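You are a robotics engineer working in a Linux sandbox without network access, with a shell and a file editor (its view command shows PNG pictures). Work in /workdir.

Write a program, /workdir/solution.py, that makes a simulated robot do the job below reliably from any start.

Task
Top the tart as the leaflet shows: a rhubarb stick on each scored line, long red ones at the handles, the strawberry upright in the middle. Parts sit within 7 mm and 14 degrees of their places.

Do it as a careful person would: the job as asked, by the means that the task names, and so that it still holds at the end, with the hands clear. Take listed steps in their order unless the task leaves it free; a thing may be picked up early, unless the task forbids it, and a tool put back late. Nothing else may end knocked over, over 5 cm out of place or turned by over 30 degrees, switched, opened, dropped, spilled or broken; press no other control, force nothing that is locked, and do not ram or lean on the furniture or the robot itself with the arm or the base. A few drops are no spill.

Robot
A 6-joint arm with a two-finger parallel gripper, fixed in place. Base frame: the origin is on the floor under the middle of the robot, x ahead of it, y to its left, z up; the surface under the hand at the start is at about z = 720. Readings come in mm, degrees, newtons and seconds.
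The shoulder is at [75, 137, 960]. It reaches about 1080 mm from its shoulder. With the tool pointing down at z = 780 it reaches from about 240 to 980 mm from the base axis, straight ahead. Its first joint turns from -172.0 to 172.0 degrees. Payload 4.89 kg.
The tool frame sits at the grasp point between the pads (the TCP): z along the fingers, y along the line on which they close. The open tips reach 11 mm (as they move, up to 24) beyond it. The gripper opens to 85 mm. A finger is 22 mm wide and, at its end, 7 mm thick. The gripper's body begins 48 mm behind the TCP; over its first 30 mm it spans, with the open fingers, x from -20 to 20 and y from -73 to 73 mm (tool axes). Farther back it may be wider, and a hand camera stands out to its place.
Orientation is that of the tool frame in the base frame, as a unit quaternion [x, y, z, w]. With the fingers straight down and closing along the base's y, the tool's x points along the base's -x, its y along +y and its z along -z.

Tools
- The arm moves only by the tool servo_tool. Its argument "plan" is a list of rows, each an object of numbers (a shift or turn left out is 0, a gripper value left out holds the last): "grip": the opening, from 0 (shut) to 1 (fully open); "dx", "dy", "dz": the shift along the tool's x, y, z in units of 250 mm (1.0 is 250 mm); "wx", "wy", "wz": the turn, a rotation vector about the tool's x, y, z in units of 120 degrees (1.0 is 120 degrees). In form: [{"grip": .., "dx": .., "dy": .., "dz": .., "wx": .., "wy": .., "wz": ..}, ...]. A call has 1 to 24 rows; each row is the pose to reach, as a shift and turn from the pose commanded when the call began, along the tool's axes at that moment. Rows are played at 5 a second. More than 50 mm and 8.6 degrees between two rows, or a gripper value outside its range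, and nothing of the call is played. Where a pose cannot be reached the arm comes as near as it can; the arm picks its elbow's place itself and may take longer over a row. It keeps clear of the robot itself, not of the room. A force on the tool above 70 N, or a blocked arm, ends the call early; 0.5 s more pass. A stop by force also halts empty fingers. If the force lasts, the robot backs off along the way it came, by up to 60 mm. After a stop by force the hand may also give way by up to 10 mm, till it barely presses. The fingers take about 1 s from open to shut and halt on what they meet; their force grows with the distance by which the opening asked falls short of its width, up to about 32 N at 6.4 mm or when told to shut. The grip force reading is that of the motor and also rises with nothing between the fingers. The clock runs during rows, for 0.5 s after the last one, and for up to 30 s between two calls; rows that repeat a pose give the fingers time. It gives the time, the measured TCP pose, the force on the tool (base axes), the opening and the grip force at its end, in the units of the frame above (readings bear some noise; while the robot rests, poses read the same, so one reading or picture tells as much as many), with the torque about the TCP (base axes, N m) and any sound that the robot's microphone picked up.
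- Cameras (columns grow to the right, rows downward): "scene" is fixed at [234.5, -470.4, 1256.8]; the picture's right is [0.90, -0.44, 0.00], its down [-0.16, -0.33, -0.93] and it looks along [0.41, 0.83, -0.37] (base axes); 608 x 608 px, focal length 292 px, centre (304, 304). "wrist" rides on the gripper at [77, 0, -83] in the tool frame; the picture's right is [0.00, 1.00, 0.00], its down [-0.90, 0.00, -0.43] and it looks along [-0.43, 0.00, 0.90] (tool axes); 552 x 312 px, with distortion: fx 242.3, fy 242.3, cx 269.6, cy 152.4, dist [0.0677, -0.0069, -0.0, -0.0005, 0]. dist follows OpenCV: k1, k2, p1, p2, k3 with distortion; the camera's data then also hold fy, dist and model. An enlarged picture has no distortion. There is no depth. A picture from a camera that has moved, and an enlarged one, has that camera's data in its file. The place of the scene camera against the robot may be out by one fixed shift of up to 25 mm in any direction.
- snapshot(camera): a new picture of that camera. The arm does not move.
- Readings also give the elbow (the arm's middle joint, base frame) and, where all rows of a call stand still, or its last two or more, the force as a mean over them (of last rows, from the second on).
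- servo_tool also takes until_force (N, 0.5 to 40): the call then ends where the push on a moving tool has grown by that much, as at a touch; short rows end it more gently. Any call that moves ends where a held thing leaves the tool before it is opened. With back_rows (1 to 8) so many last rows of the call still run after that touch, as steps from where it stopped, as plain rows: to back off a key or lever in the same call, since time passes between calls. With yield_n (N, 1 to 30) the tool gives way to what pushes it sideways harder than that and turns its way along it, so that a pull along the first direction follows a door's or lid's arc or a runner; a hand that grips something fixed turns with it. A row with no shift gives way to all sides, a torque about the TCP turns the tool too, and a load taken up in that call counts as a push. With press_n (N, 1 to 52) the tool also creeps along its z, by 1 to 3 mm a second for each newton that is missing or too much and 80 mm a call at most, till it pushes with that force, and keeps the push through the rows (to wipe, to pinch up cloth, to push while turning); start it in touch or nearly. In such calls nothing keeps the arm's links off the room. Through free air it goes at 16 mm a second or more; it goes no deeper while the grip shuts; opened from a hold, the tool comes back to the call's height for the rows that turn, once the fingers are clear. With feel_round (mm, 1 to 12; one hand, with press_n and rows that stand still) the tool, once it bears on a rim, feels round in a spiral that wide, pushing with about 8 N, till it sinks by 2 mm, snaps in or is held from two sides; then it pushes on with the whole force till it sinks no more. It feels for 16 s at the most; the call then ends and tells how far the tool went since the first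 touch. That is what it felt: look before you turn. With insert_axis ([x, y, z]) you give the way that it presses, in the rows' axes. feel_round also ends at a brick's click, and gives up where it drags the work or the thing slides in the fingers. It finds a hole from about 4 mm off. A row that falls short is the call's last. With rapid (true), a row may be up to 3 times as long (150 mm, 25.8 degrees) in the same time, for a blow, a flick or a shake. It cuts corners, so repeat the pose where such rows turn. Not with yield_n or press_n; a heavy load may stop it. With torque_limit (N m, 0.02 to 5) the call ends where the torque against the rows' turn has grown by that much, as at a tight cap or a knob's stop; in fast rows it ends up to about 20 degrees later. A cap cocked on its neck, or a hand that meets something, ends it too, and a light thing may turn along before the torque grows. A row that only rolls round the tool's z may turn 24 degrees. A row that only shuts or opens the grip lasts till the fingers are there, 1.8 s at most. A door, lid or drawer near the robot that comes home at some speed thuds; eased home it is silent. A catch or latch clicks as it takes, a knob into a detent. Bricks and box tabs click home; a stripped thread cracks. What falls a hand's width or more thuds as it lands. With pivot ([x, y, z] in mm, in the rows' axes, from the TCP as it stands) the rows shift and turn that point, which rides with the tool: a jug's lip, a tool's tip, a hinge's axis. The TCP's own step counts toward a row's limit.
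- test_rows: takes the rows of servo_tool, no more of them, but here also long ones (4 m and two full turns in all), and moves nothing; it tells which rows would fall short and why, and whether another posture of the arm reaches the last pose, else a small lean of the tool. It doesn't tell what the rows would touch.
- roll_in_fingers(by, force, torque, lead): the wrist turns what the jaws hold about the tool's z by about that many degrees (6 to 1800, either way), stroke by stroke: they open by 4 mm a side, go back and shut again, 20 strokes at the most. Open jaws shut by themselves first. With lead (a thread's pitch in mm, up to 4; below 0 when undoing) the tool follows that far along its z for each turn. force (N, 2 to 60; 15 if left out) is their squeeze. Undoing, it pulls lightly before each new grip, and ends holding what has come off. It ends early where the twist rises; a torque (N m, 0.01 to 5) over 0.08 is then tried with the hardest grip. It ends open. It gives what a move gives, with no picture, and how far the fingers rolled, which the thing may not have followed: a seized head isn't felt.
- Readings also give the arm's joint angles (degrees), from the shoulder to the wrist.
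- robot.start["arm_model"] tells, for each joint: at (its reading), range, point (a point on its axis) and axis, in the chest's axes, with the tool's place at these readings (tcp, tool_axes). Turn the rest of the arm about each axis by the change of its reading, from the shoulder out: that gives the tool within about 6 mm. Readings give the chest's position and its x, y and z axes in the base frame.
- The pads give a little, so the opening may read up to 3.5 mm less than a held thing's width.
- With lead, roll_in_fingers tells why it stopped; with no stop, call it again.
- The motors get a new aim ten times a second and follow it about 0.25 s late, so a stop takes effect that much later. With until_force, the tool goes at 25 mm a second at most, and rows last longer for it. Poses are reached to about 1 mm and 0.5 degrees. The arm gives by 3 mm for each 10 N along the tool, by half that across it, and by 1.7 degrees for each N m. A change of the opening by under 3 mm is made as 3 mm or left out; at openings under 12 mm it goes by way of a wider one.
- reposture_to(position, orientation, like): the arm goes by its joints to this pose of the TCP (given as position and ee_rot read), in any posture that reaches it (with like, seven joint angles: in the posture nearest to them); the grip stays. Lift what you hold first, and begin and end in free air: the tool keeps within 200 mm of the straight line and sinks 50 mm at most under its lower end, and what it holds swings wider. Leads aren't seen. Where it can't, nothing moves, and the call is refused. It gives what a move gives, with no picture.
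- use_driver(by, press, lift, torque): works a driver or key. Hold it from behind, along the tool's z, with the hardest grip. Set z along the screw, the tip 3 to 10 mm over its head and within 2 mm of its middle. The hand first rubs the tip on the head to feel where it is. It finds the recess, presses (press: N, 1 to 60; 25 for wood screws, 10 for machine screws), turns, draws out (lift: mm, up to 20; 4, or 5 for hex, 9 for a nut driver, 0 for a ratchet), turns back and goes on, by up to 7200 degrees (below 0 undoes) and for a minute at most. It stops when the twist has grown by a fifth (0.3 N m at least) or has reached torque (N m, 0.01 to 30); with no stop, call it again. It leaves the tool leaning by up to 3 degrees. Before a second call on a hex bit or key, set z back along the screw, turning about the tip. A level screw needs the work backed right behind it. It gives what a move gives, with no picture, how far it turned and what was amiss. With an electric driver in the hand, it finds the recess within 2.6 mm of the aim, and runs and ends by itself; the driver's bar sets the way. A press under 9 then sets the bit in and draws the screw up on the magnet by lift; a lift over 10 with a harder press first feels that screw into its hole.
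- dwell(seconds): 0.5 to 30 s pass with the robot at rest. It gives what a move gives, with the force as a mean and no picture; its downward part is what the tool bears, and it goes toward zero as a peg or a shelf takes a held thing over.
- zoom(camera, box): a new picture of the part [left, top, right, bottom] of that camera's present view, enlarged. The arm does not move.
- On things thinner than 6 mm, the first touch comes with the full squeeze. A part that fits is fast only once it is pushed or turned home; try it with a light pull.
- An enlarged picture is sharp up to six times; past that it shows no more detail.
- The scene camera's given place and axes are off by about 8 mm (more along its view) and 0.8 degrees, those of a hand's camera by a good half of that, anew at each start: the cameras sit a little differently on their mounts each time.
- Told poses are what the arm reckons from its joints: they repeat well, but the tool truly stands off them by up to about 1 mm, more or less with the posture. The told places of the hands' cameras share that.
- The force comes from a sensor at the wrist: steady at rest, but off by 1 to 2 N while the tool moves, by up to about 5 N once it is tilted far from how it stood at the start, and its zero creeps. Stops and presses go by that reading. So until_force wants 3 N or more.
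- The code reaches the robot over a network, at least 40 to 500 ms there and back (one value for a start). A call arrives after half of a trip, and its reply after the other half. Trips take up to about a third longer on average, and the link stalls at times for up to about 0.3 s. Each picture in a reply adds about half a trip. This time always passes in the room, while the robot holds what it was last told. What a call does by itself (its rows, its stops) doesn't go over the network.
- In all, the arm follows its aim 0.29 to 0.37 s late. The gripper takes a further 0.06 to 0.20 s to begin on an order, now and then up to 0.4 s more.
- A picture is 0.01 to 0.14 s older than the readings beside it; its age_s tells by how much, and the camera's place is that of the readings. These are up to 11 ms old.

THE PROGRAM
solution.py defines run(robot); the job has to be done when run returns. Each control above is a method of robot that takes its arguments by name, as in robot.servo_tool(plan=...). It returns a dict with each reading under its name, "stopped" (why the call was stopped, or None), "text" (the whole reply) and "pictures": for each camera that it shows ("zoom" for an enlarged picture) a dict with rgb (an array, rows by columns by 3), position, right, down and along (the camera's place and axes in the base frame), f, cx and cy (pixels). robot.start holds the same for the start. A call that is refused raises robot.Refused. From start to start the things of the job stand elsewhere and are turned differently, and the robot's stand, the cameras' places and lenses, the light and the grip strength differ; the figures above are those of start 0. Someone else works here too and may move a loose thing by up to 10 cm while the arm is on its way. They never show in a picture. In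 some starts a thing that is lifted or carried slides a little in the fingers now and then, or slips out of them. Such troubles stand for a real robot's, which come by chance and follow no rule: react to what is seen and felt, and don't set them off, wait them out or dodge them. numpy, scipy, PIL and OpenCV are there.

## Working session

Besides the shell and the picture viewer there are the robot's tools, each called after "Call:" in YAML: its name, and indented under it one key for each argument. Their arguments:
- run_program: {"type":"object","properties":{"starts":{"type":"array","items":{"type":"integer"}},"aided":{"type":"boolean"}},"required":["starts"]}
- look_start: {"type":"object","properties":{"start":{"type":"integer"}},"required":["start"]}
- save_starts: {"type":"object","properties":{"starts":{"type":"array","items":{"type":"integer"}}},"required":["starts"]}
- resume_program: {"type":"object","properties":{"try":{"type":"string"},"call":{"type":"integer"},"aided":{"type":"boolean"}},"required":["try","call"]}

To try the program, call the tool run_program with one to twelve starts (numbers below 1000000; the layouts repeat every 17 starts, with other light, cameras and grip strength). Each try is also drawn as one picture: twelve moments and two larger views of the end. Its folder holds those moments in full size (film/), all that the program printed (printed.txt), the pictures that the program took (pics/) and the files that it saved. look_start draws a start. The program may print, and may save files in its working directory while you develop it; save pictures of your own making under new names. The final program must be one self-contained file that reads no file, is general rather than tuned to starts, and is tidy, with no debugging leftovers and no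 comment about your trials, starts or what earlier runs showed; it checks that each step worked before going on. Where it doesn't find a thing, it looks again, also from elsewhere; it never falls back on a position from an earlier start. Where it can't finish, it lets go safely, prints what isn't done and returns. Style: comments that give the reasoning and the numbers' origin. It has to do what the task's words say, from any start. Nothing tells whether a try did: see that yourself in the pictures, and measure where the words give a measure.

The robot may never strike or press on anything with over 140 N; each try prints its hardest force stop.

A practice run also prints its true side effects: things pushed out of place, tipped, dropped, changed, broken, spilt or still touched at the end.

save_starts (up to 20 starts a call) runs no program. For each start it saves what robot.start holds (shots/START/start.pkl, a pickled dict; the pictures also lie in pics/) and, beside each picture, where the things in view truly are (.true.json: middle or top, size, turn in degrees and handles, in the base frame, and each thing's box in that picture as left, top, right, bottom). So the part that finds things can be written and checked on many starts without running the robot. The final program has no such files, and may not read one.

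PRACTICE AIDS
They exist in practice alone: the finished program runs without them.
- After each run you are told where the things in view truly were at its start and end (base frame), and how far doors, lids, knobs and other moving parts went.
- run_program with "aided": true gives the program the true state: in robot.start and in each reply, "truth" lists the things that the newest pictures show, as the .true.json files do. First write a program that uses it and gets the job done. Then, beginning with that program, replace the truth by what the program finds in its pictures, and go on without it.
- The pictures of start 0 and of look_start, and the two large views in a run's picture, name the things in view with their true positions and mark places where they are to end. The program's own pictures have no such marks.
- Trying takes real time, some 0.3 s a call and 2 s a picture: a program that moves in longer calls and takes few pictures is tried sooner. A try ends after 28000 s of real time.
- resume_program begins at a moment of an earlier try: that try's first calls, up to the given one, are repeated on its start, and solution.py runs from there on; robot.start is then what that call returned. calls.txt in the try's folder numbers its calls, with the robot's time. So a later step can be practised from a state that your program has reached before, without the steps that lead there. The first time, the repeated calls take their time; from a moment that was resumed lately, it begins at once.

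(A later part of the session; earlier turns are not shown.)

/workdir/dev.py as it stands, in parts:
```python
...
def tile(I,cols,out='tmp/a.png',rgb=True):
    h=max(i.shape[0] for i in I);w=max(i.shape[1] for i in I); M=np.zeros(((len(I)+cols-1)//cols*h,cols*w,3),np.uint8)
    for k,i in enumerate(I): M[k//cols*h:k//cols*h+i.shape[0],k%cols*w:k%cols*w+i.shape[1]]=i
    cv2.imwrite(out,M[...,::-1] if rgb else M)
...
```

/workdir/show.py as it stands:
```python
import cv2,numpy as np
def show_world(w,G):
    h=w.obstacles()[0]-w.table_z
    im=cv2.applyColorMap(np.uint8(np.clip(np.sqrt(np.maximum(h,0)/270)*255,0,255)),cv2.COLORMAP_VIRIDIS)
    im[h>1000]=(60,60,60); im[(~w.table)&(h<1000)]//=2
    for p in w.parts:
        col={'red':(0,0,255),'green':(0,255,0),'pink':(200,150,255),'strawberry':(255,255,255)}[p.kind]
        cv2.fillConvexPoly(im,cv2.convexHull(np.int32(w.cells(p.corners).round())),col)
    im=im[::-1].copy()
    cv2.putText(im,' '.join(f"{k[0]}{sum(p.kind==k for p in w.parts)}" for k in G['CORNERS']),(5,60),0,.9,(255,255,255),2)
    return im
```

Call:
run_program:
  starts: [85,86,87,88,89,109,95,96,97,98,133,100]

```text
start 85: the program ran to its end; ended at 895 s after 360 calls; force stops 0; side effects: none; picture: runs/039_start85/film.png
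truly, at the start (base frame, mm): long red rhubarb stick middle [416.0, 630.0, 736.0], turned 51.0 degrees; long green rhubarb stick middle [210.0, 614.0, 736.0], turned 162.0 degrees; long red rhubarb stick middle [532.0, 148.0, 733.0], turned 32.0 degrees; long green rhubarb stick middle [496.0, 735.0, 728.0], turned 134.0 degrees; long red rhubarb stick middle [420.0, 785.0, 728.0], turned -34.0 degrees; long green rhubarb stick middle [737.0, 173.0, 736.0], turned 78.0 degrees; long red rhubarb stick middle [703.0, 212.0, 736.0], turned -137.0 degrees; long green rhubarb stick middle [238.0, 675.0, 734.0], turned -22.0 degrees; long red rhubarb stick middle [615.0, 46.0, 728.0], turned 143.0 degrees; long green rhubarb stick middle [637.0, 159.0, 736.0], turned -141.0 degrees; long red rhubarb stick middle [349.0, 563.0, 736.0], turned 52.0 degrees; long green rhubarb stick middle [793.0, 283.0, 736.0], turned -22.0 degrees; short pink rhubarb stick middle [319.0, 487.0, 736.0], turned -172.0 degrees; short pink rhubarb stick middle [640.0, 250.0, 736.0], turned 85.0 degrees; short pink rhubarb stick middle [732.0, 332.0, 736.0], turned 72.0 degrees; short pink rhubarb stick middle [791.0, 220.0, 736.0], turned -37.0 degrees
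truly, at the end (base frame, mm): long red rhubarb stick middle [471.0, 504.0, 750.0], turned 135.0 degrees; long green rhubarb stick middle [589.0, 505.0, 750.0], turned 45.0 degrees; long red rhubarb stick middle [509.0, 365.0, 750.0], turned 75.0 degrees; long green rhubarb stick middle [450.0, 466.0, 750.0], turned 165.0 degrees; long red rhubarb stick middle [609.0, 467.0, 750.0], turned 15.0 degrees; long green rhubarb stick middle [611.0, 425.0, 750.0], turned 165.0 degrees; long red rhubarb stick middle [589.0, 387.0, 750.0], turned 135.0 degrees; long green rhubarb stick middle [509.0, 526.0, 750.0], turned -75.0 degrees; long red rhubarb stick middle [552.0, 526.0, 750.0], turned -105.0 degrees; long green rhubarb stick middle [472.0, 387.0, 750.0], turned -135.0 degrees; long red rhubarb stick middle [450.0, 425.0, 750.0], turned 15.0 degrees; long green rhubarb stick middle [552.0, 366.0, 750.0], turned -74.0 degrees; short pink rhubarb stick middle [495.0, 456.0, 750.0], turned 165.0 degrees; short pink rhubarb stick middle [505.0, 419.0, 750.0], turned 45.0 degrees; short pink rhubarb stick middle [539.0, 410.0, 750.0], turned -75.0 degrees; short pink rhubarb stick middle [566.0, 436.0, 750.0], turned 165.0 degrees
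The tart is topped.

start 86: the program ran to its end; ended at 742 s after 327 calls; force stops 0; side effects: none; picture: runs/039_start86/film.png
truly, at the start (base frame, mm): long red rhubarb stick middle [419.0, 694.0, 736.0], turned 51.0 degrees; long green rhubarb stick middle [185.0, 706.0, 728.0], turned 48.0 degrees; long red rhubarb stick middle [512.0, 268.0, 728.0], turned -137.0 degrees; long green rhubarb stick middle [357.0, 709.0, 736.0], turned 99.0 degrees; long red rhubarb stick middle [344.0, 817.0, 736.0], turned -34.0 degrees; long green rhubarb stick middle [775.0, 320.0, 736.0], turned 147.0 degrees; long red rhubarb stick middle [723.0, 342.0, 736.0], turned 43.0 degrees; long green rhubarb stick middle [271.0, 709.0, 736.0], turned 45.0 degrees; long red rhubarb stick middle [701.0, 251.0, 736.0], turned 12.0 degrees; long green rhubarb stick middle [631.0, 223.0, 735.0], turned -153.0 degrees; long red rhubarb stick middle [357.0, 602.0, 736.0], turned 177.0 degrees; long green rhubarb stick middle [769.0, 397.0, 736.0], turned 122.0 degrees; short pink rhubarb stick middle [301.0, 494.0, 728.0], turned 15.0 degrees; short pink rhubarb stick middle [666.0, 410.0, 736.0], turned -117.0 degrees; short pink rhubarb stick middle [754.0, 490.0, 736.0], turned 21.0 degrees; short pink rhubarb stick middle [851.0, 384.0, 736.0], turned 162.0 degrees
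truly, at the end (base frame, mm): long red rhubarb stick middle [450.0, 495.0, 750.0], turned 15.0 degrees; long green rhubarb stick middle [509.0, 596.0, 750.0], turned 104.0 degrees; long red rhubarb stick middle [509.0, 437.0, 750.0], turned -105.0 degrees; long green rhubarb stick middle [450.0, 539.0, 750.0], turned 165.0 degrees; long red rhubarb stick middle [553.0, 597.0, 750.0], turned -106.0 degrees; long green rhubarb stick middle [608.0, 495.0, 750.0], turned -15.0 degrees; long red rhubarb stick middle [588.0, 456.0, 750.0], turned -45.0 degrees; long green rhubarb stick middle [589.0, 574.0, 750.0], turned 44.0 degrees; long red rhubarb stick middle [611.0, 536.0, 750.0], turned 15.0 degrees; long green rhubarb stick middle [472.0, 458.0, 750.0], turned -135.0 degrees; long red rhubarb stick middle [471.0, 575.0, 750.0], turned 135.0 degrees; long green rhubarb stick middle [551.0, 437.0, 750.0], turned -75.0 degrees; short pink rhubarb stick middle [496.0, 526.0, 750.0], turned -15.0 degrees; short pink rhubarb stick middle [504.0, 490.0, 750.0], turned -136.0 degrees; short pink rhubarb stick middle [540.0, 481.0, 750.0], turned 105.0 degrees; short pink rhubarb stick middle [556.0, 542.0, 750.0], turned 45.0 degrees
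The tart is topped.

start 87: the program ran to its end; ended at 828 s after 345 calls; force stops 0; side effects: none; picture: runs/039_start87/film.png
truly, at the start (base frame, mm): long red rhubarb stick middle [453.0, 659.0, 736.0], turned -65.0 degrees; long green rhubarb stick middle [168.0, 533.0, 733.0], turned -70.0 degrees; long red rhubarb stick middle [525.0, 221.0, 732.0], turned -164.0 degrees; long green rhubarb stick middle [382.0, 682.0, 736.0], turned 40.0 degrees; long red rhubarb stick middle [382.0, 751.0, 736.0], turned -129.0 degrees; long green rhubarb stick middle [728.0, 184.0, 736.0], turned 43.0 degrees; long red rhubarb stick middle [688.0, 224.0, 736.0], turned 40.0 degrees; long green rhubarb stick middle [263.0, 648.0, 736.0], turned 98.0 degrees; long red rhubarb stick middle [661.0, 117.0, 736.0], turned 53.0 degrees; long green rhubarb stick middle [621.0, 157.0, 736.0], turned 42.0 degrees; long red rhubarb stick middle [335.0, 602.0, 736.0], turned 149.0 degrees; long green rhubarb stick middle [736.0, 298.0, 736.0], turned -150.0 degrees; short pink rhubarb stick middle [287.0, 458.0, 736.0], turned -137.0 degrees; short pink rhubarb stick middle [792.0, 389.0, 728.0], turned -45.0 degrees; short pink rhubarb stick middle [827.0, 292.0, 736.0], turned -123.0 degrees; short pink rhubarb stick middle [277.0, 577.0, 736.0], turned -36.0 degrees
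truly, at the end (base frame, mm): long red rhubarb stick middle [471.0, 505.0, 750.0], turned -46.0 degrees; long green rhubarb stick middle [509.0, 525.0, 750.0], turned -75.0 degrees; long red rhubarb stick middle [508.0, 368.0, 750.0], turned -105.0 degrees; long green rhubarb stick middle [451.0, 468.0, 750.0], turned -15.0 degrees; long red rhubarb stick middle [551.0, 526.0, 750.0], turned -105.0 degrees; long green rhubarb stick middle [610.0, 425.0, 750.0], turned -15.0 degrees; long red rhubarb stick middle [589.0, 387.0, 750.0], turned -45.0 degrees; long green rhubarb stick middle [588.0, 505.0, 750.0], turned 44.0 degrees; long red rhubarb stick middle [610.0, 467.0, 750.0], turned 14.0 degrees; long green rhubarb stick middle [550.0, 366.0, 750.0], turned 104.0 degrees; long red rhubarb stick middle [449.0, 424.0, 750.0], turned -165.0 degrees; long green rhubarb stick middle [471.0, 389.0, 750.0], turned -136.0 degrees; short pink rhubarb stick middle [495.0, 456.0, 750.0], turned 164.0 degrees; short pink rhubarb stick middle [503.0, 420.0, 750.0], turned 45.0 degrees; short pink rhubarb stick middle [541.0, 410.0, 750.0], turned -75.0 degrees; short pink rhubarb stick middle [566.0, 437.0, 750.0], turned 165.0 degrees
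The tart is topped.

start 88: the program ran to its end; ended at 822 s after 379 calls; force stops 0; side effects: none; picture: runs/039_start88/film.png
truly, at the start (base frame, mm): long green rhubarb stick middle [146.0, 692.0, 728.0], turned 36.0 degrees; long red rhubarb stick middle [563.0, 270.0, 736.0], turned -69.0 degrees; long green rhubarb stick middle [728.0, 255.0, 736.0], turned 43.0 degrees; long red rhubarb stick middle [688.0, 295.0, 736.0], turned 40.0 degrees; long green rhubarb stick middle [245.0, 676.0, 736.0], turned -139.0 degrees; long red rhubarb stick middle [661.0, 187.0, 736.0], turned 53.0 degrees; long green rhubarb stick middle [621.0, 228.0, 736.0], turned 42.0 degrees; long red rhubarb stick middle [309.0, 606.0, 736.0], turned 27.0 degrees; long green rhubarb stick middle [824.0, 401.0, 731.0], turned 149.0 degrees; short pink rhubarb stick middle [642.0, 317.0, 736.0], turned 4.0 degrees; short pink rhubarb stick middle [660.0, 371.0, 736.0], turned -167.0 degrees; short pink rhubarb stick middle [795.0, 322.0, 736.0], turned 43.0 degrees; strawberry middle [310.0, 476.0, 734.0], turned 79.0 degrees; pastry board middle [692.0, 298.0, 724.0], turned -45.0 degrees; chalk sign middle [757.0, 127.0, 748.0], turned -45.0 degrees
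truly, at the end (base frame, mm): long red rhubarb stick middle [472.0, 575.0, 750.0], turned -45.0 degrees; long green rhubarb stick middle [509.0, 596.0, 750.0], turned 105.0 degrees; long red rhubarb stick middle [509.0, 436.0, 750.0], turned -105.0 degrees; long green rhubarb stick middle [449.0, 538.0, 750.0], turned -16.0 degrees; long red rhubarb stick middle [552.0, 596.0, 750.0], turned 75.0 degrees; long green rhubarb stick middle [552.0, 436.0, 750.0], turned 105.0 degrees; long red rhubarb stick middle [589.0, 456.0, 750.0], turned 135.0 degrees; long green rhubarb stick middle [590.0, 574.0, 750.0], turned -135.0 degrees; long red rhubarb stick middle [612.0, 537.0, 750.0], turned 15.0 degrees; long green rhubarb stick middle [472.0, 457.0, 750.0], turned 45.0 degrees; long red rhubarb stick middle [450.0, 494.0, 750.0], turned 15.0 degrees; long green rhubarb stick middle [610.0, 494.0, 750.0], turned 165.0 degrees; short pink rhubarb stick middle [557.0, 542.0, 750.0], turned -135.0 degrees; short pink rhubarb stick middle [505.0, 489.0, 750.0], turned 45.0 degrees; short pink rhubarb stick middle [496.0, 525.0, 750.0], turned 165.0 degrees; short pink rhubarb stick middle [541.0, 480.0, 750.0], turned 105.0 degrees
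The tart is topped.

start 89: the program ran to its end; ended at 850 s after 328 calls; force stops 0; side effects: none; picture: runs/039_start89/film.png
truly, at the start (base frame, mm): long red rhubarb stick middle [444.0, 777.0, 736.0], turned 107.0 degrees; long green rhubarb stick middle [154.0, 751.0, 728.0], turned 42.0 degrees; long red rhubarb stick middle [534.0, 320.0, 736.0], turned 13.0 degrees; long green rhubarb stick middle [396.0, 825.0, 736.0], turned 33.0 degrees; long red rhubarb stick middle [377.0, 892.0, 736.0], turned 84.0 degrees; long green rhubarb stick middle [714.0, 303.0, 736.0], turned -44.0 degrees; long red rhubarb stick middle [673.0, 385.0, 736.0], turned 94.0 degrees; long green rhubarb stick middle [315.0, 813.0, 736.0], turned 75.0 degrees; long red rhubarb stick middle [673.0, 269.0, 736.0], turned 91.0 degrees; long green rhubarb stick middle [614.0, 309.0, 736.0], turned 58.0 degrees; long red rhubarb stick middle [396.0, 709.0, 736.0], turned -81.0 degrees; long green rhubarb stick middle [772.0, 448.0, 736.0], turned -45.0 degrees; short pink rhubarb stick middle [317.0, 672.0, 736.0], turned 175.0 degrees; short pink rhubarb stick middle [609.0, 402.0, 736.0], turned 20.0 degrees; short pink rhubarb stick middle [759.0, 522.0, 734.0], turned -137.0 degrees; short pink rhubarb stick middle [840.0, 414.0, 736.0], turned 46.0 degrees
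truly, at the end (base frame, mm): long red rhubarb stick middle [451.0, 567.0, 750.0], turned -166.0 degrees; long green rhubarb stick middle [508.0, 667.0, 750.0], turned 104.0 degrees; long red rhubarb stick middle [508.0, 507.0, 750.0], turned 75.0 degrees; long green rhubarb stick middle [451.0, 609.0, 750.0], turned -15.0 degrees; long red rhubarb stick middle [552.0, 667.0, 750.0], turned 75.0 degrees; long green rhubarb stick middle [611.0, 565.0, 750.0], turned -15.0 degrees; long red rhubarb stick middle [588.0, 528.0, 750.0], turned 135.0 degrees; long green rhubarb stick middle [589.0, 646.0, 750.0], turned 45.0 degrees; long red rhubarb stick middle [610.0, 608.0, 750.0], turned -165.0 degrees; long green rhubarb stick middle [472.0, 531.0, 750.0], turned 45.0 degrees; long red rhubarb stick middle [472.0, 646.0, 750.0], turned -45.0 degrees; long green rhubarb stick middle [551.0, 506.0, 750.0], turned 106.0 degrees; short pink rhubarb stick middle [496.0, 597.0, 750.0], turned 165.0 degrees; short pink rhubarb stick middle [504.0, 561.0, 750.0], turned 44.0 degrees; short pink rhubarb stick middle [539.0, 552.0, 750.0], turned 104.0 degrees; short pink rhubarb stick middle [567.0, 578.0, 750.0], turned -15.0 degrees
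The tart is topped.

start 109: the program ran to its end; ended at 730 s after 339 calls; force stops 0; side effects: none; picture: runs/039_start109/film.png
truly, at the start (base frame, mm): long red rhubarb stick middle [487.0, 623.0, 736.0], turned 140.0 degrees; long green rhubarb stick middle [220.0, 561.0, 736.0], turned 113.0 degrees; long red rhubarb stick middle [616.0, 162.0, 736.0], turned 53.0 degrees; long green rhubarb stick middle [411.0, 635.0, 736.0], turned 36.0 degrees; long red rhubarb stick middle [370.0, 699.0, 736.0], turned 147.0 degrees; long green rhubarb stick middle [763.0, 149.0, 736.0], turned 43.0 degrees; long red rhubarb stick middle [740.0, 207.0, 736.0], turned -155.0 degrees; long green rhubarb stick middle [311.0, 663.0, 736.0], turned 24.0 degrees; long red rhubarb stick middle [721.0, 109.0, 736.0], turned -72.0 degrees; long green rhubarb stick middle [656.0, 122.0, 736.0], turned 42.0 degrees; long red rhubarb stick middle [435.0, 512.0, 732.0], turned 39.0 degrees; long green rhubarb stick middle [815.0, 267.0, 736.0], turned 86.0 degrees; short pink rhubarb stick middle [352.0, 462.0, 736.0], turned 144.0 degrees; short pink rhubarb stick middle [643.0, 239.0, 736.0], turned 147.0 degrees; short pink rhubarb stick middle [716.0, 284.0, 736.0], turned -121.0 degrees; short pink rhubarb stick middle [955.0, 325.0, 728.0], turned 120.0 degrees
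truly, at the end (base frame, mm): long red rhubarb stick middle [508.0, 468.0, 750.0], turned 135.0 degrees; long green rhubarb stick middle [545.0, 488.0, 750.0], turned -74.0 degrees; long red rhubarb stick middle [545.0, 329.0, 750.0], turned 75.0 degrees; long green rhubarb stick middle [486.0, 432.0, 750.0], turned -15.0 degrees; long red rhubarb stick middle [587.0, 491.0, 750.0], turned 76.0 degrees; long green rhubarb stick middle [645.0, 388.0, 750.0], turned 165.0 degrees; long red rhubarb stick middle [625.0, 352.0, 750.0], turned 135.0 degrees; long green rhubarb stick middle [623.0, 469.0, 750.0], turned 45.0 degrees; long red rhubarb stick middle [645.0, 432.0, 750.0], turned 16.0 degrees; long green rhubarb stick middle [508.0, 352.0, 750.0], turned 45.0 degrees; long red rhubarb stick middle [486.0, 389.0, 750.0], turned 15.0 degrees; long green rhubarb stick middle [587.0, 330.0, 750.0], turned 105.0 degrees; short pink rhubarb stick middle [531.0, 421.0, 750.0], turned 165.0 degrees; short pink rhubarb stick middle [539.0, 385.0, 750.0], turned -135.0 degrees; short pink rhubarb stick middle [575.0, 375.0, 750.0], turned -75.0 degrees; short pink rhubarb stick middle [557.0, 446.0, 750.0], turned -75.0 degrees
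The tart is topped.

start 95: the program ran to its end; ended at 903 s after 412 calls; force stops 0; side effects: none; picture: runs/039_start95/film.png
truly, at the start (base frame, mm): long red rhubarb stick middle [601.0, 710.0, 728.0], turned 141.0 degrees; long green rhubarb stick middle [195.0, 577.0, 728.0], turned 127.0 degrees; long red rhubarb stick middle [558.0, 227.0, 728.0], turned 20.0 degrees; long green rhubarb stick middle [458.0, 766.0, 736.0], turned 30.0 degrees; long green rhubarb stick middle [810.0, 272.0, 736.0], turned 42.0 degrees; long red rhubarb stick middle [733.0, 318.0, 736.0], turned 72.0 degrees; long green rhubarb stick middle [349.0, 739.0, 736.0], turned -122.0 degrees; long red rhubarb stick middle [741.0, 206.0, 736.0], turned 52.0 degrees; long green rhubarb stick middle [646.0, 225.0, 735.0], turned 16.0 degrees; long red rhubarb stick middle [399.0, 609.0, 736.0], turned 166.0 degrees; long green rhubarb stick middle [825.0, 362.0, 736.0], turned -132.0 degrees; short pink rhubarb stick middle [351.0, 449.0, 728.0], turned 147.0 degrees; short pink rhubarb stick middle [718.0, 430.0, 728.0], turned -126.0 degrees; short pink rhubarb stick middle [786.0, 440.0, 736.0], turned 147.0 degrees; short pink rhubarb stick middle [891.0, 365.0, 736.0], turned -163.0 degrees; short pink rhubarb stick middle [291.0, 558.0, 736.0], turned 179.0 degrees
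truly, at the end (base frame, mm): long red rhubarb stick middle [646.0, 502.0, 750.0], turned -166.0 degrees; long green rhubarb stick middle [544.0, 561.0, 750.0], turned -76.0 degrees; long red rhubarb stick middle [487.0, 460.0, 750.0], turned 15.0 degrees; long green rhubarb stick middle [625.0, 539.0, 750.0], turned 44.0 degrees; long red rhubarb stick middle [587.0, 561.0, 750.0], turned 75.0 degrees; long green rhubarb stick middle [644.0, 459.0, 750.0], turned -16.0 degrees; long red rhubarb stick middle [544.0, 402.0, 750.0], turned 75.0 degrees; long green rhubarb stick middle [486.0, 502.0, 750.0], turned 164.0 degrees; long red rhubarb stick middle [624.0, 421.0, 750.0], turned 135.0 degrees; long green rhubarb stick middle [507.0, 423.0, 750.0], turned 45.0 degrees; long red rhubarb stick middle [508.0, 539.0, 750.0], turned 134.0 degrees; long green rhubarb stick middle [586.0, 402.0, 750.0], turned -76.0 degrees; short pink rhubarb stick middle [530.0, 491.0, 750.0], turned 165.0 degrees; short pink rhubarb stick middle [540.0, 454.0, 750.0], turned -135.0 degrees; short pink rhubarb stick middle [575.0, 444.0, 750.0], turned 105.0 degrees; short pink rhubarb stick middle [555.0, 516.0, 750.0], turned 105.0 degrees
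The tart is topped.

start 96: the program ran to its end; ended at 818 s after 360 calls; force stops 0; side effects: none; picture: runs/039_start96/film.png
truly, at the start (base frame, mm): long red rhubarb stick middle [383.0, 676.0, 736.0], turned 57.0 degrees; long green rhubarb stick middle [140.0, 571.0, 736.0], turned 14.0 degrees; long red rhubarb stick middle [448.0, 302.0, 728.0], turned 115.0 degrees; long green rhubarb stick middle [342.0, 732.0, 736.0], turned -1.0 degrees; long red rhubarb stick middle [269.0, 754.0, 736.0], turned 25.0 degrees; long green rhubarb stick middle [693.0, 219.0, 736.0], turned 43.0 degrees; long red rhubarb stick middle [652.0, 260.0, 736.0], turned 40.0 degrees; long green rhubarb stick middle [155.0, 654.0, 733.0], turned -153.0 degrees; long red rhubarb stick middle [643.0, 175.0, 736.0], turned 38.0 degrees; long green rhubarb stick middle [585.0, 192.0, 736.0], turned 42.0 degrees; long red rhubarb stick middle [337.0, 628.0, 736.0], turned -117.0 degrees; long green rhubarb stick middle [750.0, 388.0, 735.0], turned 100.0 degrees; short pink rhubarb stick middle [218.0, 447.0, 728.0], turned 132.0 degrees; short pink rhubarb stick middle [596.0, 285.0, 736.0], turned 10.0 degrees; short pink rhubarb stick middle [663.0, 335.0, 736.0], turned 130.0 degrees; short pink rhubarb stick middle [783.0, 310.0, 736.0], turned 123.0 degrees
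truly, at the end (base frame, mm): long red rhubarb stick middle [576.0, 502.0, 750.0], turned 15.0 degrees; long green rhubarb stick middle [474.0, 560.0, 750.0], turned -75.0 degrees; long red rhubarb stick middle [415.0, 459.0, 750.0], turned -165.0 degrees; long green rhubarb stick middle [416.0, 502.0, 750.0], turned -15.0 degrees; long red rhubarb stick middle [517.0, 561.0, 750.0], turned 75.0 degrees; long green rhubarb stick middle [575.0, 460.0, 750.0], turned -15.0 degrees; long red rhubarb stick middle [474.0, 401.0, 750.0], turned 75.0 degrees; long green rhubarb stick middle [554.0, 540.0, 750.0], turned -135.0 degrees; long red rhubarb stick middle [553.0, 422.0, 750.0], turned -45.0 degrees; long green rhubarb stick middle [436.0, 422.0, 750.0], turned 45.0 degrees; long red rhubarb stick middle [436.0, 539.0, 750.0], turned -45.0 degrees; long green rhubarb stick middle [516.0, 402.0, 750.0], turned 106.0 degrees; short pink rhubarb stick middle [521.0, 507.0, 750.0], turned 46.0 degrees; short pink rhubarb stick middle [461.0, 490.0, 750.0], turned -15.0 degrees; short pink rhubarb stick middle [469.0, 455.0, 750.0], turned -135.0 degrees; short pink rhubarb stick middle [531.0, 471.0, 750.0], turned 164.0 degrees
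The tart is topped.

start 97: the program ran to its end; ended at 972 s after 368 calls; force stops 0; side effects: none; picture: runs/039_start97/film.png
truly, at the start (base frame, mm): long red rhubarb stick middle [457.0, 751.0, 728.0], turned -53.0 degrees; long green rhubarb stick middle [230.0, 581.0, 736.0], turned -147.0 degrees; long red rhubarb stick middle [505.0, 150.0, 728.0], turned -37.0 degrees; long green rhubarb stick middle [372.0, 663.0, 736.0], turned 38.0 degrees; long red rhubarb stick middle [425.0, 724.0, 728.0], turned 132.0 degrees; long green rhubarb stick middle [728.0, 184.0, 736.0], turned 43.0 degrees; long red rhubarb stick middle [688.0, 224.0, 736.0], turned 40.0 degrees; long red rhubarb stick middle [689.0, 134.0, 736.0], turned -30.0 degrees; long green rhubarb stick middle [592.0, 128.0, 736.0], turned 93.0 degrees; long red rhubarb stick middle [402.0, 592.0, 736.0], turned 118.0 degrees; long green rhubarb stick middle [816.0, 353.0, 728.0], turned -57.0 degrees; short pink rhubarb stick middle [304.0, 509.0, 736.0], turned 159.0 degrees; short pink rhubarb stick middle [633.0, 285.0, 736.0], turned -39.0 degrees; short pink rhubarb stick middle [715.0, 332.0, 736.0], turned 50.0 degrees; short pink rhubarb stick middle [795.0, 251.0, 736.0], turned 43.0 degrees; short pink rhubarb stick middle [307.0, 594.0, 736.0], turned 48.0 degrees
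truly, at the end (base frame, mm): long red rhubarb stick middle [551.0, 524.0, 750.0], turned -105.0 degrees; long green rhubarb stick middle [589.0, 503.0, 750.0], turned -135.0 degrees; long red rhubarb stick middle [450.0, 423.0, 750.0], turned 15.0 degrees; long green rhubarb stick middle [450.0, 466.0, 750.0], turned -15.0 degrees; long red rhubarb stick middle [613.0, 467.0, 750.0], turned -165.0 degrees; long green rhubarb stick middle [611.0, 424.0, 750.0], turned -15.0 degrees; long red rhubarb stick middle [510.0, 364.0, 750.0], turned 75.0 degrees; long green rhubarb stick middle [508.0, 524.0, 750.0], turned 105.0 degrees; long red rhubarb stick middle [591.0, 386.0, 750.0], turned -44.0 degrees; long green rhubarb stick middle [472.0, 387.0, 750.0], turned 45.0 degrees; long red rhubarb stick middle [474.0, 503.0, 750.0], turned 135.0 degrees; long green rhubarb stick middle [553.0, 366.0, 750.0], turned 105.0 degrees; short pink rhubarb stick middle [495.0, 454.0, 750.0], turned 166.0 degrees; short pink rhubarb stick middle [505.0, 419.0, 750.0], turned 45.0 degrees; short pink rhubarb stick middle [541.0, 409.0, 750.0], turned 105.0 degrees; short pink rhubarb stick middle [567.0, 435.0, 750.0], turned -15.0 degrees
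The tart is topped.

start 98: the program ran to its end; ended at 1314 s after 500 calls; force stops 0; side effects: none; picture: runs/039_start98/film.png
truly, at the start (base frame, mm): long green rhubarb stick middle [120.0, 776.0, 734.0], turned -110.0 degrees; long red rhubarb stick middle [469.0, 344.0, 736.0], turned -18.0 degrees; long green rhubarb stick middle [689.0, 343.0, 736.0], turned -50.0 degrees; long red rhubarb stick middle [656.0, 406.0, 736.0], turned -166.0 degrees; long green rhubarb stick middle [147.0, 839.0, 727.0], turned -135.0 degrees; long red rhubarb stick middle [590.0, 258.0, 736.0], turned 53.0 degrees; long green rhubarb stick middle [544.0, 319.0, 736.0], turned 54.0 degrees; long green rhubarb stick middle [730.0, 487.0, 733.0], turned -17.0 degrees; short pink rhubarb stick middle [312.0, 650.0, 728.0], turned -124.0 degrees; strawberry middle [389.0, 366.0, 734.0], turned -95.0 degrees
truly, at the end (base frame, mm): long red rhubarb stick middle [380.0, 566.0, 750.0], turned 15.0 degrees; long green rhubarb stick middle [518.0, 645.0, 750.0], turned -135.0 degrees; long red rhubarb stick middle [437.0, 507.0, 750.0], turned -105.0 degrees; long green rhubarb stick middle [380.0, 608.0, 750.0], turned -15.0 degrees; long red rhubarb stick middle [482.0, 666.0, 750.0], turned 75.0 degrees; long green rhubarb stick middle [480.0, 507.0, 750.0], turned 105.0 degrees; long red rhubarb stick middle [519.0, 528.0, 750.0], turned 135.0 degrees; long green rhubarb stick middle [439.0, 667.0, 750.0], turned -75.0 degrees; long red rhubarb stick middle [540.0, 608.0, 750.0], turned 15.0 degrees; long green rhubarb stick middle [402.0, 529.0, 750.0], turned 45.0 degrees; long red rhubarb stick middle [400.0, 646.0, 750.0], turned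 135.0 degrees; long green rhubarb stick middle [539.0, 566.0, 750.0], turned -16.0 degrees; short pink rhubarb stick middle [424.0, 596.0, 750.0], turned 165.0 degrees; short pink rhubarb stick middle [435.0, 561.0, 750.0], turned -136.0 degrees; short pink rhubarb stick middle [469.0, 551.0, 750.0], turned -75.0 degrees; short pink rhubarb stick middle [496.0, 578.0, 750.0], turned 165.0 degrees
The tart is topped.

start 133: the program ran to its end; ended at 910 s after 366 calls; force stops 0; side effects: none; picture: runs/039_start133/film.png
truly, at the start (base frame, mm): long red rhubarb stick middle [321.0, 640.0, 736.0], turned 86.0 degrees; long green rhubarb stick middle [76.0, 570.0, 736.0], turned -129.0 degrees; long red rhubarb stick middle [315.0, 353.0, 728.0], turned 57.0 degrees; long green rhubarb stick middle [302.0, 708.0, 736.0], turned -83.0 degrees; long red rhubarb stick middle [250.0, 771.0, 736.0], turned 151.0 degrees; long green rhubarb stick middle [643.0, 239.0, 736.0], turned 54.0 degrees; long red rhubarb stick middle [605.0, 257.0, 736.0], turned -135.0 degrees; long green rhubarb stick middle [150.0, 732.0, 734.0], turned -2.0 degrees; long red rhubarb stick middle [519.0, 110.0, 735.0], turned 12.0 degrees; long green rhubarb stick middle [515.0, 192.0, 736.0], turned 42.0 degrees; long red rhubarb stick middle [243.0, 598.0, 736.0], turned 52.0 degrees; long green rhubarb stick middle [649.0, 327.0, 736.0], turned 44.0 degrees; short pink rhubarb stick middle [235.0, 531.0, 734.0], turned -45.0 degrees; short pink rhubarb stick middle [528.0, 334.0, 736.0], turned 75.0 degrees; short pink rhubarb stick middle [570.0, 378.0, 736.0], turned -135.0 degrees; short pink rhubarb stick middle [689.0, 287.0, 736.0], turned 43.0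 degrees
truly, at the end (base frame, mm): long red rhubarb stick middle [365.0, 540.0, 750.0], turned 135.0 degrees; long green rhubarb stick middle [402.0, 561.0, 750.0], turned -75.0 degrees; long red rhubarb stick middle [344.0, 460.0, 750.0], turned 15.0 degrees; long green rhubarb stick middle [344.0, 502.0, 750.0], turned -15.0 degrees; long red rhubarb stick middle [503.0, 502.0, 750.0], turned -165.0 degrees; long green rhubarb stick middle [504.0, 460.0, 750.0], turned -15.0 degrees; long red rhubarb stick middle [403.0, 401.0, 750.0], turned -106.0 degrees; long green rhubarb stick middle [482.0, 539.0, 750.0], turned -135.0 degrees; long red rhubarb stick middle [445.0, 561.0, 750.0], turned 75.0 degrees; long green rhubarb stick middle [366.0, 423.0, 750.0], turned 45.0 degrees; long red rhubarb stick middle [482.0, 421.0, 750.0], turned 135.0 degrees; long green rhubarb stick middle [446.0, 401.0, 750.0], turned -75.0 degrees; short pink rhubarb stick middle [389.0, 490.0, 750.0], turned -15.0 degrees; short pink rhubarb stick middle [398.0, 455.0, 750.0], turned 45.0 degrees; short pink rhubarb stick middle [433.0, 445.0, 750.0], turned -75.0 degrees; short pink rhubarb stick middle [461.0, 471.0, 750.0], turned -15.0 degrees
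The tart is topped.

start 100: the program ran to its end; ended at 826 s after 375 calls; force stops 0; side effects: none; picture: runs/039_start100/film.png
truly, at the start (base frame, mm): long red rhubarb stick middle [744.0, -415.0, 736.0], turned 121.0 degrees; long green rhubarb stick middle [633.0, -111.0, 736.0], turned 83.0 degrees; long red rhubarb stick middle [302.0, -510.0, 736.0], turned 157.0 degrees; long green rhubarb stick middle [764.0, -355.0, 736.0], turned 22.0 degrees; long red rhubarb stick middle [855.0, -300.0, 736.0], turned -22.0 degrees; long green rhubarb stick middle [255.0, -657.0, 736.0], turned -47.0 degrees; long red rhubarb stick middle [305.0, -636.0, 736.0], turned 178.0 degrees; long green rhubarb stick middle [790.0, -170.0, 727.0], turned 135.0 degrees; long red rhubarb stick middle [104.0, -587.0, 732.0], turned 14.0 degrees; long green rhubarb stick middle [187.0, -513.0, 735.0], turned -168.0 degrees; long red rhubarb stick middle [672.0, -356.0, 736.0], turned 112.0 degrees; long green rhubarb stick middle [362.0, -684.0, 736.0], turned -46.0 degrees; short pink rhubarb stick middle [529.0, -225.0, 736.0], turned 20.0 degrees; short pink rhubarb stick middle [369.0, -607.0, 736.0], turned -148.0 degrees; short pink rhubarb stick middle [442.0, -675.0, 736.0], turned -178.0 degrees; short pink rhubarb stick middle [349.0, -742.0, 736.0], turned 12.0 degrees
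truly, at the end (base frame, mm): long red rhubarb stick middle [457.0, -518.0, 750.0], turned 45.0 degrees; long green rhubarb stick middle [574.0, -519.0, 750.0], turned -45.0 degrees; long red rhubarb stick middle [495.0, -380.0, 750.0], turned 105.0 degrees; long green rhubarb stick middle [538.0, -379.0, 750.0], turned 74.0 degrees; long red rhubarb stick middle [537.0, -541.0, 750.0], turned -75.0 degrees; long green rhubarb stick middle [493.0, -539.0, 750.0], turned -105.0 degrees; long red rhubarb stick middle [436.0, -438.0, 750.0], turned 165.0 degrees; long green rhubarb stick middle [596.0, -439.0, 750.0], turned -165.0 degrees; long red rhubarb stick middle [595.0, -481.0, 750.0], turned -15.0 degrees; long green rhubarb stick middle [458.0, -402.0, 750.0], turned 135.0 degrees; long red rhubarb stick middle [574.0, -401.0, 750.0], turned 45.0 degrees; long green rhubarb stick middle [437.0, -480.0, 750.0], turned 15.0 degrees; short pink rhubarb stick middle [507.0, -495.0, 750.0], turned 75.0 degrees; short pink rhubarb stick middle [490.0, -434.0, 750.0], turned -46.0 degrees; short pink rhubarb stick middle [482.0, -469.0, 750.0], turned -165.0 degrees; short pink rhubarb stick middle [551.0, -451.0, 750.0], turned 15.0 degrees
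The tart is topped.
```

```bash
cd /workdir; cat ends.py; python3 ends.py runs/039_*; ls runs/039_start98 runs/039_start98/film; cat runs/039_start98/printed.txt | head
```

```text
import sys
from PIL import Image
fs=[d+'/film.png' for d in sys.argv[1:]]
ims=[Image.open(f).crop((640,615,1280,985)) for f in fs]
W=Image.new('RGB',(640*3,370*((len(ims)+2)//3)))
for i,im in enumerate(ims): W.paste(im,(640*(i%3),370*(i//3)))
W.save('tmp/a.png')
runs/039_start98:
calls.txt
film
film.png
pics
printed.txt
solution.py

runs/039_start98/film:
00_0s.png
01_58s.png
02_102s.png
03_153s.png
04_221s.png
05_320s.png
06_411s.png
07_571s.png
08_786s.png
09_1024s.png
10_1141s.png
11_1314s.png
The tart is topped.
```

View /workdir/tmp/a.png

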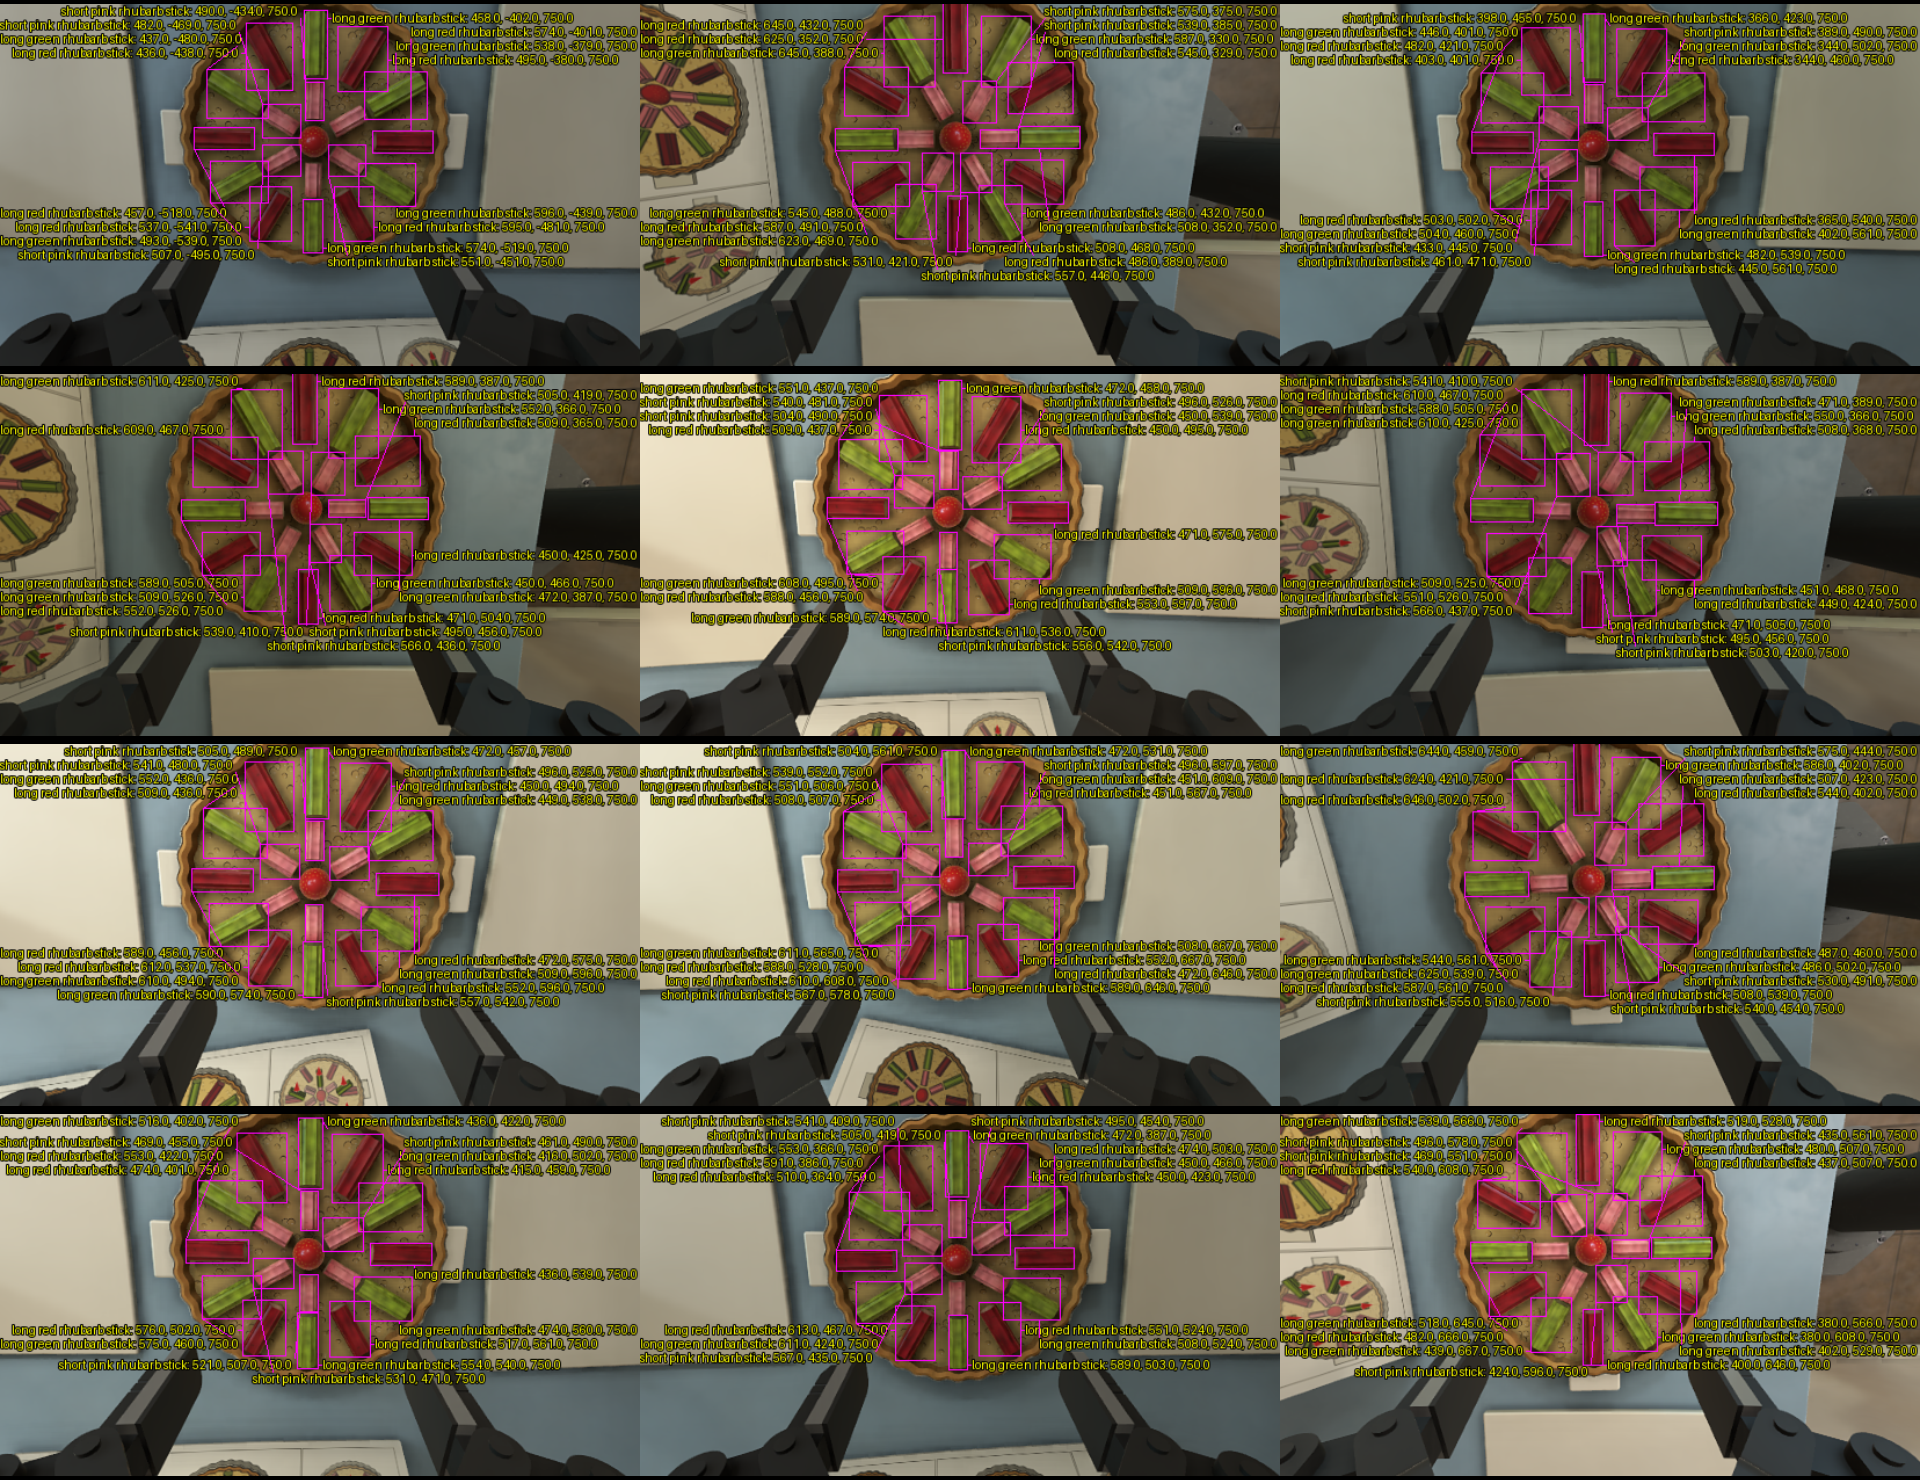

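```bash
cd /workdir; head -20 runs/039_start98/calls.txt | cut -c1-250; for d in runs/039_*; do echo $d $(wc -l < $d/calls.txt) $(grep -ciE "thud|left the|slip|blocked|short" $d/calls.txt); done; cat runs/039_*/calls.txt | sed -E 's/[-0-9.]+//g' | cut -c1-140 | sort | uniq -c | sort -rn | head -20
```

```text
1 0.2 s snapshot
2 0.6 s snapshot
3 29.3 s servo_tool
4 29.5 s snapshot
5 32.6 s servo_tool
6 32.9 s snapshot
7 36.1 s servo_tool
8 36.4 s snapshot
9 38.4 s servo_tool
10 38.6 s snapshot
11 41.1 s servo_tool
12 41.3 s snapshot
13 47.2 s servo_tool
14 47.5 s snapshot
15 49.7 s servo_tool
16 50.0 s snapshot
17 58.4 s servo_tool
18 58.6 s snapshot
19 61.2 s servo_tool
20 61.4 s snapshot
runs/039_start100 375 0
runs/039_start109 339 0
runs/039_start133 366 0
runs/039_start85 360 0
runs/039_start86 327 0
runs/039_start87 345 0
runs/039_start88 379 0
runs/039_start89 328 0
runs/039_start95 412 0
runs/039_start96 360 0
runs/039_start97 368 0
runs/039_start98 500 0
   3049   s servo_tool
   1178   s zoom
    232   s snapshot
```

View /workdir/runs/039_start98/film.png

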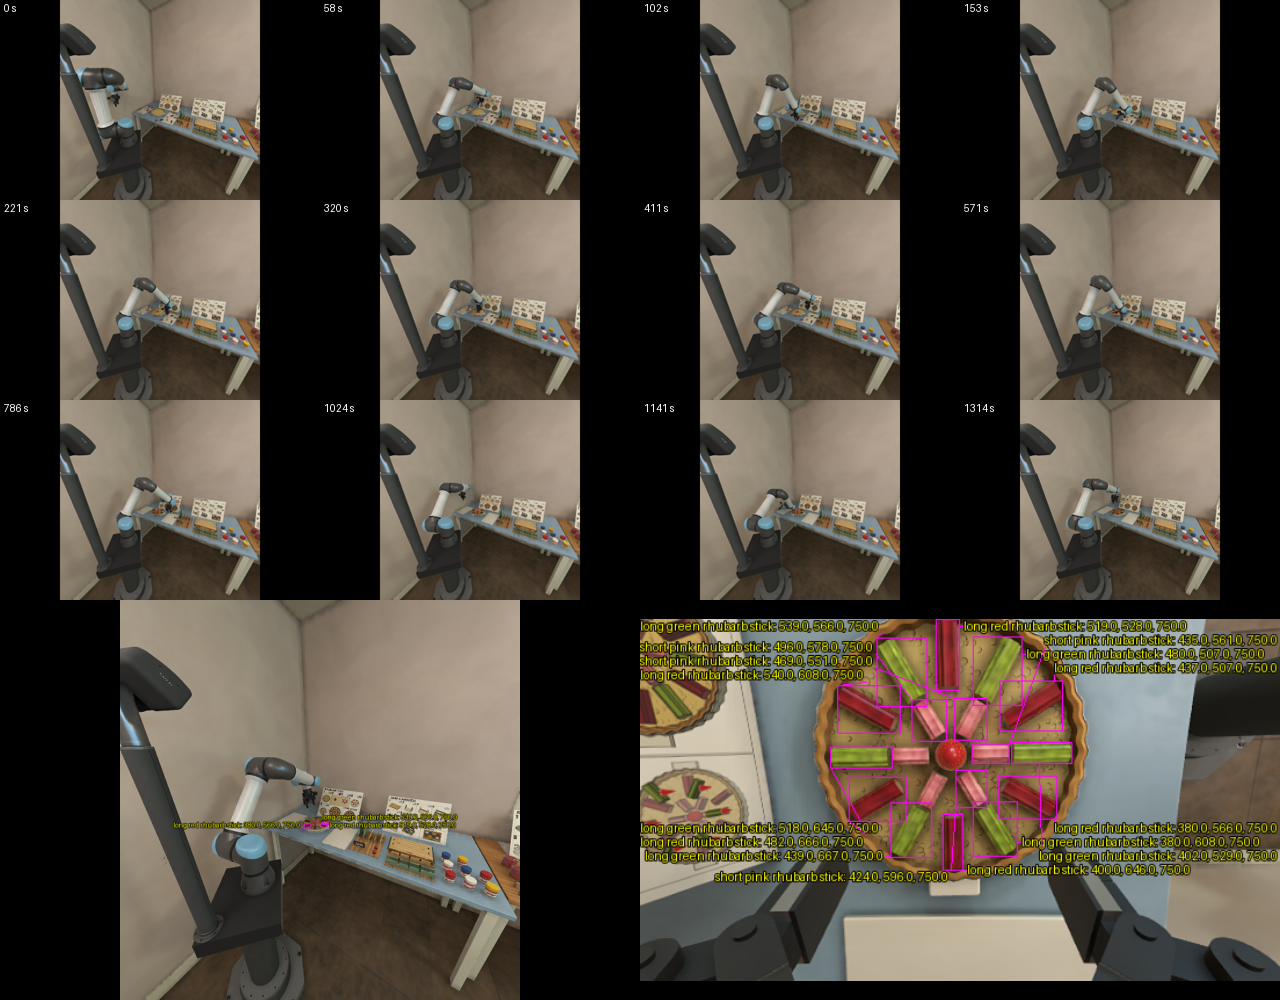

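```bash
cd /workdir; cat > extra.py <<'E'
import sys,glob,os,json
for d in sys.argv[1:]:
    L=[l.split() for l in open(d+'/calls.txt')]
    firstzoom=next(i for i,l in enumerate(L) if l[3]=='zoom')
    lastservo=max(i for i,l in enumerate(L) if l[3]=='servo_tool')
    print(d,len(L),[(int(l[0]),float(l[1])) for i,l in enumerate(L) if i>firstzoom and l[3]=='snapshot'])
E
python3 extra.py runs/039_*; ls runs/039_start98/pics | grep png | tr '\n' ' ' | cut -c1-2500
```

```text
runs/039_start100 375 [(45, 86.0), (46, 86.1), (371, 824.4)]
runs/039_start109 339 [(47, 91.4), (48, 91.5), (73, 138.7), (130, 272.3), (331, 722.4), (338, 729.0)]
runs/039_start133 366 [(37, 92.7), (38, 93.1), (40, 96.5), (96, 225.1), (98, 234.5), (362, 907.2)]
runs/039_start85 360 [(352, 885.6), (359, 893.9)]
runs/039_start86 327 [(323, 740.4)]
runs/039_start87 345 [(337, 817.6), (344, 826.9)]
runs/039_start88 379 [(147, 313.3), (375, 820.1)]
runs/039_start89 328 [(324, 846.2)]
runs/039_start95 412 [(43, 92.9), (44, 93.0), (404, 896.0), (411, 901.9)]
runs/039_start96 360 [(40, 99.0), (356, 815.7)]
runs/039_start97 368 [(157, 398.1), (363, 966.4)]
runs/039_start98 500 [(145, 365.6), (147, 373.1), (158, 400.9), (374, 938.7), (390, 983.2), (403, 1023.8), (465, 1195.8), (467, 1205.3), (469, 1214.7), (471, 1226.1), (473, 1237.3), (475, 1250.3), (477, 1261.8), (492, 1304.6), (499, 1312.8)]
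000_scene.png 000_wrist.png 001_scene.png 002_wrist.png 005_wrist.png 007_wrist.png 010_wrist.png 012_wrist.png 014_wrist.png 018_wrist.png 020_wrist.png 023_wrist.png 025_wrist.png 028_wrist.png 030_wrist.png 033_wrist.png 035_wrist.png 038_zoom.png 040_zoom.png 055_zoom.png 060_zoom.png 062_zoom.png 065_zoom.png 071_zoom.png 077_zoom.png 080_zoom.png 086_zoom.png 092_zoom.png 094_zoom.png 100_zoom.png 105_zoom.png 107_zoom.png 109_zoom.png 115_zoom.png 120_zoom.png 122_zoom.png 128_zoom.png 135_zoom.png 141_zoom.png 147_zoom.png 149_zoom.png 154_zoom.png 159_zoom.png 162_zoom.png 166_zoom.png 174_wrist.png 176_wrist.png 177_zoom.png 180_zoom.png 182_zoom.png 188_wrist.png 191_zoom.png 193_zoom.png 198_zoom.png 203_zoom.png 205_zoom.png 207_zoom.png 213_zoom.png 217_zoom.png 219_zoom.png 221_zoom.png 227_zoom.png 231_zoom.png 233_zoom.png 235_zoom.png 241_zoom.png 245_zoom.png 247_zoom.png 250_zoom.png 255_zoom.png 259_zoom.png 261_zoom.png 263_zoom.png 269_zoom.png 273_zoom.png 276_zoom.png 279_zoom.png 284_zoom.png 288_zoom.png 290_zoom.png 293_zoom.png 299_zoom.png 303_zoom.png 305_zoom.png 308_zoom.png 313_zoom.png 318_zoom.png 320_zoom.png 326_zoom.png 330_zoom.png 332_zoom.png 334_zoom.png 339_zoom.png 344_zoom.png 346_zoom.png 348_zoom.png 353_zoom.png 357_zoom.png 361_zoom.png 364_zoom.png 371_zoom.png 376_zoom.png 378_zoom.png 381_zoom.png 385_zoom.png 390_zoom.png 396_zoom.png 398_zoom.png 403_zoom.png 407_zoom.png 409_zoom.png 411_zoom.png 420_wrist.png 423_zoom.png 428_zoom.png 437_wrist.png 440_zoom.png 443_zoom.png 451_wrist.png 453_zoom.png 455_zoom.png 457_zoom.png 462_zoom.png 467_zoom.png 470_zoom.png 475_zoom.png 479_zoom.png 481_zoom.png 484_zoom.png 487_zoom.png 490_zoom.png 497_zoom.png 502_zoom.png 504_zoom.png 509_zoom.png 515_wrist.png 518_wrist.png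 520_wrist.png 522_wrist.png 524_wrist.png 526_wrist.png 528_wrist.png 531_zoom.png 533_zoom.png 538_zoom.png 542_zoom.png 544_wrist.png 545_zoom.png 546_zoom.png 547_zoom.png 548_zoom.png 549_zoom.png 551_wrist.png 552_zoom.png 
```

```bash
cd /workdir; python3 - <<'E'
from dev import *
d='runs/039_start98/pics/'
names='159_zoom 162_zoom 166_zoom 174_wrist 176_wrist 180_zoom 182_zoom 188_wrist 191_zoom 193_zoom 407_zoom 409_zoom 411_zoom 420_wrist 423_zoom 428_zoom 437_wrist 440_zoom 443_zoom 451_wrist 453_zoom 455_zoom 457_zoom 462_zoom'.split()
I=[]
for n in names:
    im=cv2.resize(cv2.imread(d+n+'.png'),(460,260)); cv2.putText(im,n,(5,20),0,.6,(0,255,255),2); I.append(im)
tile(I,4,rgb=False)
E
```

```text
(no output)
```

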